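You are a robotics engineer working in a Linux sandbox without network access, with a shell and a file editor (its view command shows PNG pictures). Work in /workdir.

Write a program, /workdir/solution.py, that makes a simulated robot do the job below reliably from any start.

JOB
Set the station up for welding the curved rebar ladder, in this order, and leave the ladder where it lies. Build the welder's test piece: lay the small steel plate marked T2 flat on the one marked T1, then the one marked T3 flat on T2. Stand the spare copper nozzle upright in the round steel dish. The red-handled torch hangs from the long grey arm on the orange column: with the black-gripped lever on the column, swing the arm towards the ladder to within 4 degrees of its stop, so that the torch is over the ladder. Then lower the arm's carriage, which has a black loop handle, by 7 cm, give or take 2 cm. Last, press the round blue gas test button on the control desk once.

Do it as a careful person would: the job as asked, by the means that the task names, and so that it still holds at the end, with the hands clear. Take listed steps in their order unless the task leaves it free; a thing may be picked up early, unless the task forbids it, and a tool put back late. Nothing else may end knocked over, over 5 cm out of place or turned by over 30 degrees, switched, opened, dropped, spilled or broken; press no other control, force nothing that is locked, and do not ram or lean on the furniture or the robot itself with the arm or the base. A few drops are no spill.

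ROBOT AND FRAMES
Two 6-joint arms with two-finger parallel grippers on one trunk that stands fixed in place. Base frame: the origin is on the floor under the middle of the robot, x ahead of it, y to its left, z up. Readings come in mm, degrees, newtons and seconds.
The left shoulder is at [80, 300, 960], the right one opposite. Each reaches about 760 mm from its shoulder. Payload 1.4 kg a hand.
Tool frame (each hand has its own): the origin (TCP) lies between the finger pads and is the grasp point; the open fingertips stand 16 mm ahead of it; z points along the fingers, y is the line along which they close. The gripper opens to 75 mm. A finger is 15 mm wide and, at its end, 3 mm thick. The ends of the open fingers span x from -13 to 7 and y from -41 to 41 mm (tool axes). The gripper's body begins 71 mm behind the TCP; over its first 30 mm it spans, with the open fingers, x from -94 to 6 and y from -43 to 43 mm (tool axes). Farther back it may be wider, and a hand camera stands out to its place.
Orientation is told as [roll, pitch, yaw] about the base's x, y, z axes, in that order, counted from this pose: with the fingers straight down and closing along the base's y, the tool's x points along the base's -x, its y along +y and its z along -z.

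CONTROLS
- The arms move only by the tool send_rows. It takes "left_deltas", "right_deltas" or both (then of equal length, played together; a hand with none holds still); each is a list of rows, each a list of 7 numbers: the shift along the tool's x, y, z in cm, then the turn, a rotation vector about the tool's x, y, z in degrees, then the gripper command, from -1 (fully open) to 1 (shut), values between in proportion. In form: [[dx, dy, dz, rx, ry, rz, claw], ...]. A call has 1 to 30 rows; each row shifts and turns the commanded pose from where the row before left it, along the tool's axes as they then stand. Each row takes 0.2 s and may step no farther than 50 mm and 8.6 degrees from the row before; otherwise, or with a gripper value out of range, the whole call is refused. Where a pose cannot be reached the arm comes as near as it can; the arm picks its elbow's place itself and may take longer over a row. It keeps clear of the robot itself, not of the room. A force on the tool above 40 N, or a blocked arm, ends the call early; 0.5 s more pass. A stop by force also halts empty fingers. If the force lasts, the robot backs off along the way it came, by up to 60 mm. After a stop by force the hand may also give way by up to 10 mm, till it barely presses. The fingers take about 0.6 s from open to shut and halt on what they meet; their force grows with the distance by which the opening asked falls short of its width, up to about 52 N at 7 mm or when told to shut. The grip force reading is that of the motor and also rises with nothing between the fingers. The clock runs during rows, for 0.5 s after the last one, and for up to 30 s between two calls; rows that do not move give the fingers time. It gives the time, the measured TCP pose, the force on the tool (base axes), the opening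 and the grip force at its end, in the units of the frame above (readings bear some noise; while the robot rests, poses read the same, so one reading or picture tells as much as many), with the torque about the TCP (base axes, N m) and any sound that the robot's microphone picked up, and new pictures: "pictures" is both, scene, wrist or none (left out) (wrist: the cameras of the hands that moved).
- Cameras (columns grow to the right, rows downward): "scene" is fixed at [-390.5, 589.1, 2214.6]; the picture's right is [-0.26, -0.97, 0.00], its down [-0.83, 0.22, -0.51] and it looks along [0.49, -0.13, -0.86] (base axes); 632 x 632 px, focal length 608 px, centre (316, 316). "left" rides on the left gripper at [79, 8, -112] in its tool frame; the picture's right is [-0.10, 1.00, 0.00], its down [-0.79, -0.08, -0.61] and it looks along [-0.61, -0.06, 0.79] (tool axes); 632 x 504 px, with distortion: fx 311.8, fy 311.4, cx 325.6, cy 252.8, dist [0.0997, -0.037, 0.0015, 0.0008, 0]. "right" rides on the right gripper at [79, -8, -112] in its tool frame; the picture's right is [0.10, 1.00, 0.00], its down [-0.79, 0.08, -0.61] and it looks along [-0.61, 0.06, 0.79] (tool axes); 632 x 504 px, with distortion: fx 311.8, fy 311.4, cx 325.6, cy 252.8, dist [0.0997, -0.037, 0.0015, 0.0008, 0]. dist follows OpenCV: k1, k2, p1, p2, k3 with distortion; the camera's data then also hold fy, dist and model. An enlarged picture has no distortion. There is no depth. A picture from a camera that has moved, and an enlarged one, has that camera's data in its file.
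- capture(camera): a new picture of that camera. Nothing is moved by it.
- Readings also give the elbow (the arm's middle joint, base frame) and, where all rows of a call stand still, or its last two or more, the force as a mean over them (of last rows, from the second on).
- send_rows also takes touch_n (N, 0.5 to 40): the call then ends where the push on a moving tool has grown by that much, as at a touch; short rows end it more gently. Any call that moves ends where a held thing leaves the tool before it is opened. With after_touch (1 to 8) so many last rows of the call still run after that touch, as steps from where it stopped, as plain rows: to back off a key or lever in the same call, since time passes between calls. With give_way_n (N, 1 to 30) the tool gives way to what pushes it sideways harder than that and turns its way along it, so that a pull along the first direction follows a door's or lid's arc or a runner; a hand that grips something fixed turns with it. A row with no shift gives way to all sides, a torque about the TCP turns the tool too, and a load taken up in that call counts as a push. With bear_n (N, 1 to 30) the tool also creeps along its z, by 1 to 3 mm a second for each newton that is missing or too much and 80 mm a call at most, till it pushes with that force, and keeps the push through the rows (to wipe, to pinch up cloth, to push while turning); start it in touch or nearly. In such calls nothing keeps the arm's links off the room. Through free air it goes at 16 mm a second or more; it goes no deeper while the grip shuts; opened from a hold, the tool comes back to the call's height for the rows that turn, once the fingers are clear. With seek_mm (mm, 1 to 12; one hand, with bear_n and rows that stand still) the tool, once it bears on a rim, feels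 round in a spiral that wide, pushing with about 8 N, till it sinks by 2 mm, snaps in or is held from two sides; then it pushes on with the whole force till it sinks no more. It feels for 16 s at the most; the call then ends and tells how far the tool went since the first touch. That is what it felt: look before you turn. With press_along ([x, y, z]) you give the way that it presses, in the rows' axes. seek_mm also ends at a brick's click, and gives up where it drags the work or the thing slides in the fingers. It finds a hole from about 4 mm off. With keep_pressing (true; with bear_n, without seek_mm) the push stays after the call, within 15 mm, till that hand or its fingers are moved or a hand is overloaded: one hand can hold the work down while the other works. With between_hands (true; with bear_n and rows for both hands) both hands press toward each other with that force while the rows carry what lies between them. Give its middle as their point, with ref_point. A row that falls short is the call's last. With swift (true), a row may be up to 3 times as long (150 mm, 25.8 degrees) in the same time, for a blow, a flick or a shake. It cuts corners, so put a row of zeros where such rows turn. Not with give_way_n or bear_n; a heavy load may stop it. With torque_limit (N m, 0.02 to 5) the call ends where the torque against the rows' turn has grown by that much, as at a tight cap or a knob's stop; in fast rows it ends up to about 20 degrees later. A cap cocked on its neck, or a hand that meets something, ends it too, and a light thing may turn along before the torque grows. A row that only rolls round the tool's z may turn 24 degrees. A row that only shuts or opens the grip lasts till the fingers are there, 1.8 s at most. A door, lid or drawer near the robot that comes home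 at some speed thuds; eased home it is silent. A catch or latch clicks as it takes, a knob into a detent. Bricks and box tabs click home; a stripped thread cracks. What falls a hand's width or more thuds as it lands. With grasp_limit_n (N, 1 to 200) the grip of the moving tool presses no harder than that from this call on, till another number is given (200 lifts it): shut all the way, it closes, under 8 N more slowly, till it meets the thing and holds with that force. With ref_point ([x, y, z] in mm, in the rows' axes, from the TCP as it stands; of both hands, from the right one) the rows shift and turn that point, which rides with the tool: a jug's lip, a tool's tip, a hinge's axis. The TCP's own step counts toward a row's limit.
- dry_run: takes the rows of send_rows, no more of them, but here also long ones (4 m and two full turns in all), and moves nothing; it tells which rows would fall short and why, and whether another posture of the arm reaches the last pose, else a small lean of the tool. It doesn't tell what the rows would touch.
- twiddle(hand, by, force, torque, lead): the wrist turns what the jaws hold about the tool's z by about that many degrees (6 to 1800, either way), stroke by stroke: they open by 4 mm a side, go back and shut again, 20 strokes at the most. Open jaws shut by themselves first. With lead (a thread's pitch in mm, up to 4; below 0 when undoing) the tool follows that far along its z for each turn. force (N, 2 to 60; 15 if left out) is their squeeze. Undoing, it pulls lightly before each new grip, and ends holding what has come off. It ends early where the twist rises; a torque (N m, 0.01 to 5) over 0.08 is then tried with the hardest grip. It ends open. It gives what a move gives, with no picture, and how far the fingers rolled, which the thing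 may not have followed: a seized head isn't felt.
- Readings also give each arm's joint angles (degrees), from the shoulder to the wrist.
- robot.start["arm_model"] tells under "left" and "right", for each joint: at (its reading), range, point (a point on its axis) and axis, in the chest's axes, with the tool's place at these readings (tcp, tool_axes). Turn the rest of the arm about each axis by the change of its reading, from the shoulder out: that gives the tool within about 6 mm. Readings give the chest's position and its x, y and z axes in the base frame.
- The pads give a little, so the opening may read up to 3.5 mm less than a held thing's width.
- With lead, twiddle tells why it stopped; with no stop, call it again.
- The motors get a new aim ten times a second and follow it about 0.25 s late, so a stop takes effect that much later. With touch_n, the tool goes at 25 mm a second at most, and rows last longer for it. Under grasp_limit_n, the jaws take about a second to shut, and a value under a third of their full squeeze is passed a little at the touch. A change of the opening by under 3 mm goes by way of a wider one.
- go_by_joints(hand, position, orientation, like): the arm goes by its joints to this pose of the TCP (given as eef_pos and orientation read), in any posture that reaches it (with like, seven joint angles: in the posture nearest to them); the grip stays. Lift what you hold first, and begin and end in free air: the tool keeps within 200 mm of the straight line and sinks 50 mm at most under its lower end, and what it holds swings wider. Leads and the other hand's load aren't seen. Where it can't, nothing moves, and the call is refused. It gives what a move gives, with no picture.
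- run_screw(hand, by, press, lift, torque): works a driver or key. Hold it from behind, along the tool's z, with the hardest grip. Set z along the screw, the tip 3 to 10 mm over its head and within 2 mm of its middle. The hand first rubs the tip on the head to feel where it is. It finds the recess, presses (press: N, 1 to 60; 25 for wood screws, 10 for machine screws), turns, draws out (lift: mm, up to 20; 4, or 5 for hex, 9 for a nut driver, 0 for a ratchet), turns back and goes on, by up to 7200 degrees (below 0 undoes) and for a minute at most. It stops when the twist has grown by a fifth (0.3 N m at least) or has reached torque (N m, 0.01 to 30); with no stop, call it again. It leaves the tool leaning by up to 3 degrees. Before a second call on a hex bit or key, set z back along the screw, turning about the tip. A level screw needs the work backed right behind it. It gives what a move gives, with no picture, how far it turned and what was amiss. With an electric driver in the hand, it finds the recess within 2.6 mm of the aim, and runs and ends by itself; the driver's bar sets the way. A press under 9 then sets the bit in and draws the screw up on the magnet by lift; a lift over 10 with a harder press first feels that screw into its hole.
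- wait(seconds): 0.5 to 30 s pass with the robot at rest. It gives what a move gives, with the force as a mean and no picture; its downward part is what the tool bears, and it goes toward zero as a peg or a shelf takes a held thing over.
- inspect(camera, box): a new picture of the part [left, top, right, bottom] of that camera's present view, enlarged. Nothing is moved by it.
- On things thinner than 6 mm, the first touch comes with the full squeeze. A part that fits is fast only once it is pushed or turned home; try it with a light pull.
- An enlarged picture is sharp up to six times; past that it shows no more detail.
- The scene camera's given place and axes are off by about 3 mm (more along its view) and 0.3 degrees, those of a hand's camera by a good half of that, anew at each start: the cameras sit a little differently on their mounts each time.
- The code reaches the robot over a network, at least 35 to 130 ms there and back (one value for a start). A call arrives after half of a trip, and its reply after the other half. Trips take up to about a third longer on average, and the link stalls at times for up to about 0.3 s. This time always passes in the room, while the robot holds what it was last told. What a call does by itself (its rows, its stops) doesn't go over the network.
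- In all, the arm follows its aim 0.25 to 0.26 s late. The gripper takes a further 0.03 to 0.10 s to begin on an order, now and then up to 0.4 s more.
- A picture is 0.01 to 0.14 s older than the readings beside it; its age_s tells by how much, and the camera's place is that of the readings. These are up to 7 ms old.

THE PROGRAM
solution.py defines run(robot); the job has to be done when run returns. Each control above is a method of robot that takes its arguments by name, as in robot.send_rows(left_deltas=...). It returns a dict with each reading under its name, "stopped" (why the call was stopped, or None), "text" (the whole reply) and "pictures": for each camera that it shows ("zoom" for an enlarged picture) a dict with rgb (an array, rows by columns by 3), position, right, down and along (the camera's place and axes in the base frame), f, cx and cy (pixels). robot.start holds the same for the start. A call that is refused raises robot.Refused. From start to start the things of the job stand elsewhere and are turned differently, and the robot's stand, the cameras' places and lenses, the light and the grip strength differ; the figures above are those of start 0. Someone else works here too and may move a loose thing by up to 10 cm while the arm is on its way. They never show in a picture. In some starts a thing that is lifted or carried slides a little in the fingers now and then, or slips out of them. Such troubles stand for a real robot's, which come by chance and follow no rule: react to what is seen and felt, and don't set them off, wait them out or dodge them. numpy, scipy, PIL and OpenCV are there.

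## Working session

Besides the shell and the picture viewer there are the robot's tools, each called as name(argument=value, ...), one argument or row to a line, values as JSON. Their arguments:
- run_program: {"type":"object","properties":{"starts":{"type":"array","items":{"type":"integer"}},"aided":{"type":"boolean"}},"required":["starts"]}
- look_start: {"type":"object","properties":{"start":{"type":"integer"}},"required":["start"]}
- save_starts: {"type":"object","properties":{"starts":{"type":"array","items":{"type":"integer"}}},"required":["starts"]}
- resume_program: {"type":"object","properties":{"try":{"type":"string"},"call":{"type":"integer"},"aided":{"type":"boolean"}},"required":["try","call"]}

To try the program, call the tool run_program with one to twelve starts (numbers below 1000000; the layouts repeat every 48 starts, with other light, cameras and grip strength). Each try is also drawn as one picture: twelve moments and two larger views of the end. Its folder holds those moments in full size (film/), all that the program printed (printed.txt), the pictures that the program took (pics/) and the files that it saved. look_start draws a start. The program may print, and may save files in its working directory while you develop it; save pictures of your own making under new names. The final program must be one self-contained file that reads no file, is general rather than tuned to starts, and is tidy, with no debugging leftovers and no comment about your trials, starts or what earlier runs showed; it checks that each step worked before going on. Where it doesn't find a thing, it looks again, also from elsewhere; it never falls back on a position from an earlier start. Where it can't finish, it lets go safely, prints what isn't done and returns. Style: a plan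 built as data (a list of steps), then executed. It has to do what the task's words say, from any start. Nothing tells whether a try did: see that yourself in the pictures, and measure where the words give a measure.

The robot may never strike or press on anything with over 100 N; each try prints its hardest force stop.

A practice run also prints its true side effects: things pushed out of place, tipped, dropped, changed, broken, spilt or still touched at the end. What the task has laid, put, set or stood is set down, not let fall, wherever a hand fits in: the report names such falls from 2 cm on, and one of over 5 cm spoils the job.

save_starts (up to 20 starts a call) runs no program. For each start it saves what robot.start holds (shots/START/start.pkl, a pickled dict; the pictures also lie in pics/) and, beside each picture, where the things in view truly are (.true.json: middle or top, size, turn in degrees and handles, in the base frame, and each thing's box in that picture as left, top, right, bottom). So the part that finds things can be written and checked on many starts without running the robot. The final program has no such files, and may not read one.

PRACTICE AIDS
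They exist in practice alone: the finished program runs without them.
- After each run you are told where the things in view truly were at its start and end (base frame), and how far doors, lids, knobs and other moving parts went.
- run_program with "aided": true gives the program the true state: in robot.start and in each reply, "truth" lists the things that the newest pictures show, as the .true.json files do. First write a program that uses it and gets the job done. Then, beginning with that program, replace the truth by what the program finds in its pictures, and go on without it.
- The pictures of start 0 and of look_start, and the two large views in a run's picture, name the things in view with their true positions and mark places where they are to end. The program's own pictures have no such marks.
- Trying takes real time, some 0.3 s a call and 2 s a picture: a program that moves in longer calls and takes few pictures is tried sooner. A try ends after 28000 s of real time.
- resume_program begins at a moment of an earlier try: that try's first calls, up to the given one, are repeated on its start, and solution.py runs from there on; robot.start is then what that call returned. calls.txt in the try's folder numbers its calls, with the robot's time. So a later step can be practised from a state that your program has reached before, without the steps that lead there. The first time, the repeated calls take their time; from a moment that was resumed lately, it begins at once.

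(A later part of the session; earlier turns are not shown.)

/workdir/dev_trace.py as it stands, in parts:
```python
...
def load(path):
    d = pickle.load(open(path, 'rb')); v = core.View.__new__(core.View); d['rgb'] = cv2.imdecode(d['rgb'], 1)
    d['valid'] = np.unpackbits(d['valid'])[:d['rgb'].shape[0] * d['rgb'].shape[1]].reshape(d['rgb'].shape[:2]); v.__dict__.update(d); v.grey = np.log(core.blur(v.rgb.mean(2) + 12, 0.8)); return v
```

View /workdir/v/dish150.png

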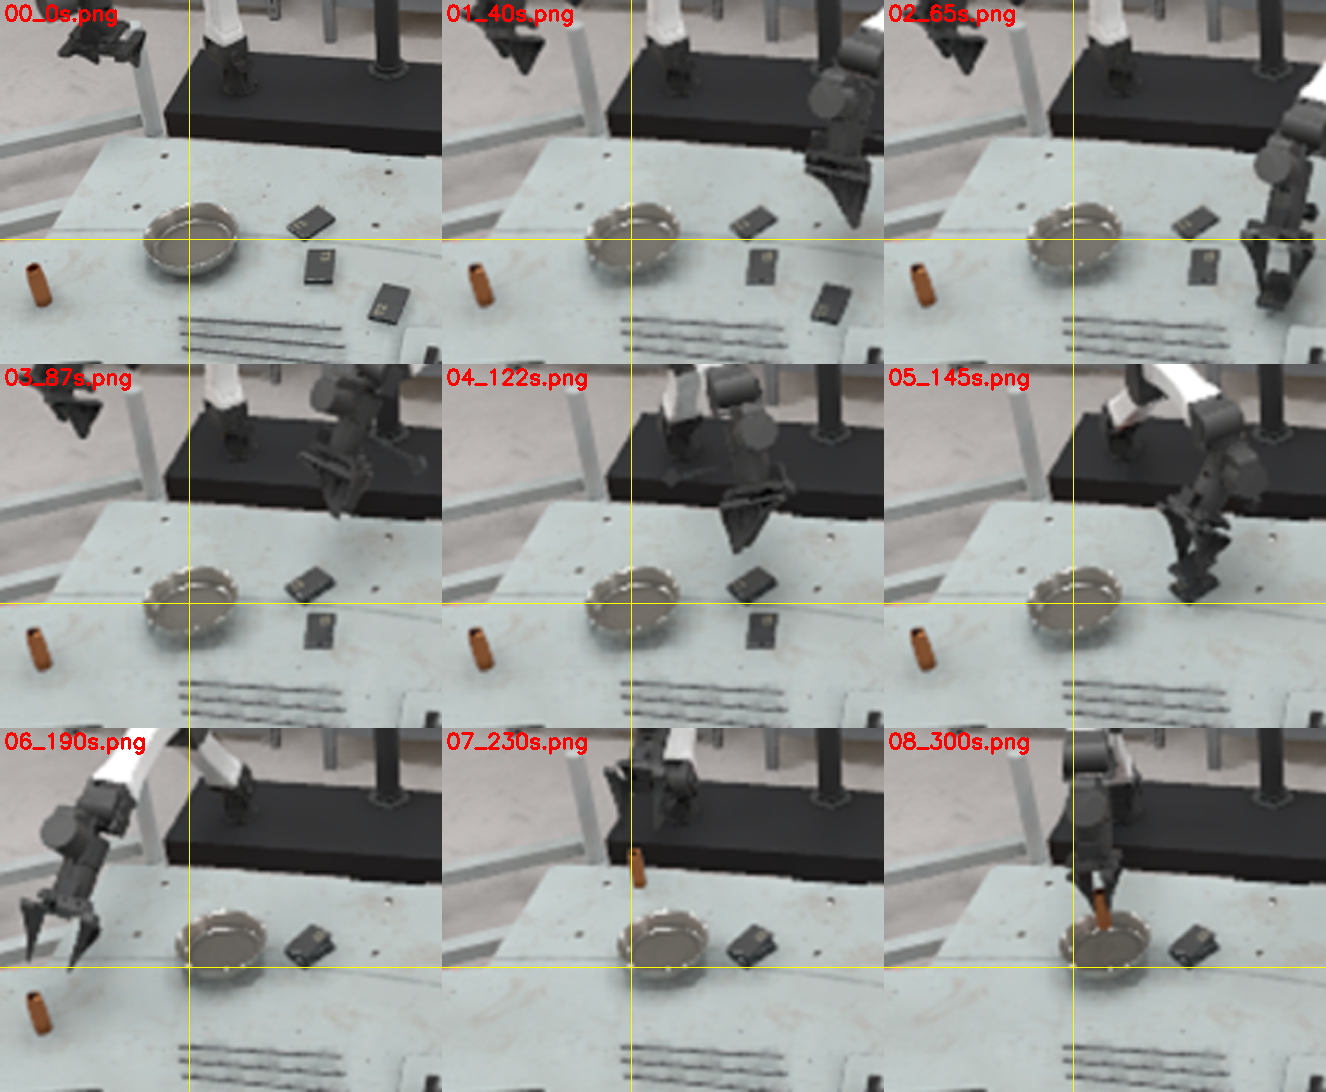

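```bash
cd /workdir/runs/042_start150 && python3 - <<'E'
import cv2,json,numpy as np
T=[]
for n in ('092','102','105','109','114'):
    im=cv2.imread(f'pics/{n}_right.png'); j=json.load(open(f'pics/{n}_right.json'))
    print(n,{k:j[k] for k in j if k in('position','along','time')})
    p=np.array(j['position']);R=np.array([j['right'],j['down'],j['along']])
    f=j.get('f',j.get('fx'));
    for P,c in (((530,-168,921),(0,255,0)),):
        q=R@(np.array(P)-p)
        if q[2]>0: cv2.drawMarker(im,(int(j['cx']+f*q[0]/q[2]),int(j['cy']+f*q[1]/q[2])),c,0,20,2)
    cv2.putText(im,n,(4,24),0,0.9,(0,0,255),2)
    T.append(cv2.resize(im,None,fx=.72,fy=.72))
T.append(np.zeros_like(T[0]))
cv2.imwrite('/workdir/v/dish150b.png',np.vstack([np.hstack(T[:3]),np.hstack(T[3:])]))
E
```

```text
092 {'position': [386.8, 26.5, 992.6], 'along': [0.8228, -0.5417, -0.1719]}
102 {'position': [358.0, -146.1, 1126.6], 'along': [0.7219, 0.4865, -0.4923]}
105 {'position': [413.1, -257.9, 1108.2], 'along': [0.8516, 0.1788, -0.4928]}
109 {'position': [541.3, -462.1, 1088.5], 'along': [0.5109, 0.5021, -0.6978]}
114 {'position': [539.2, -394.6, 981.0], 'along': [0.9885, -0.1171, 0.0965]}
```

View /workdir/v/dish150b.png

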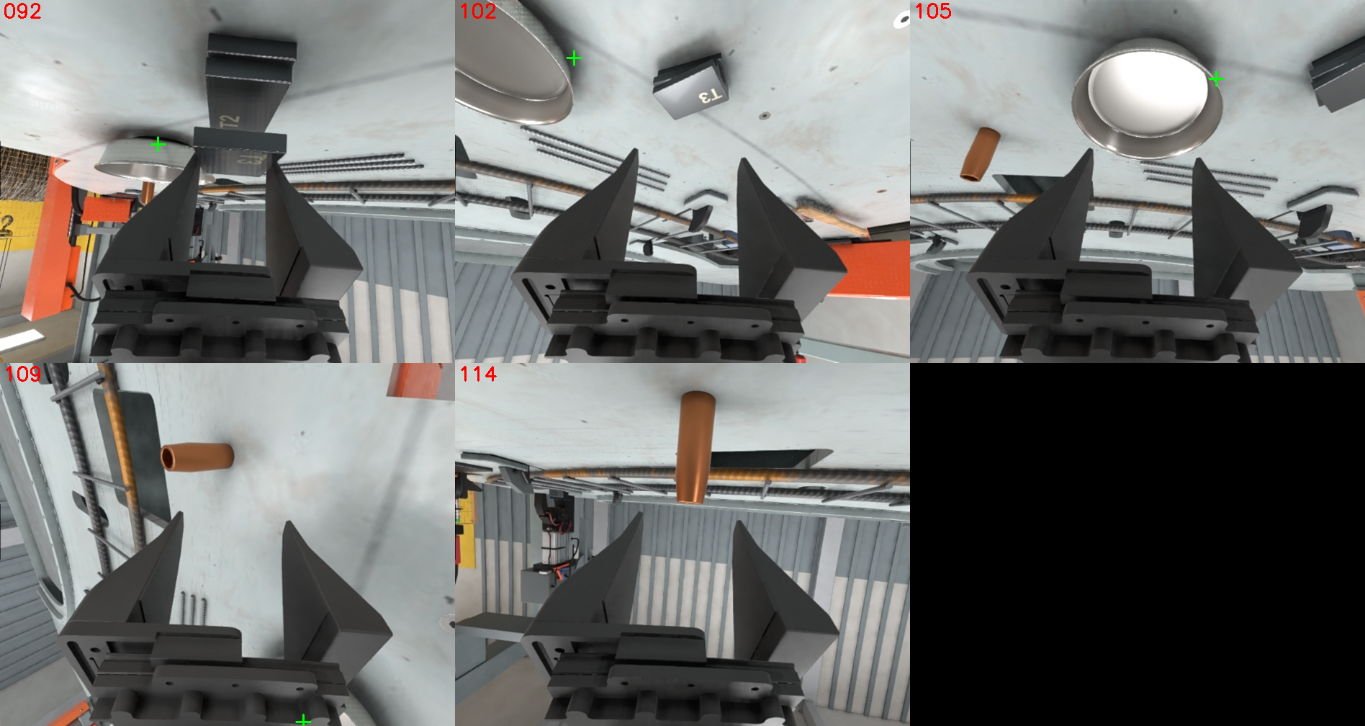

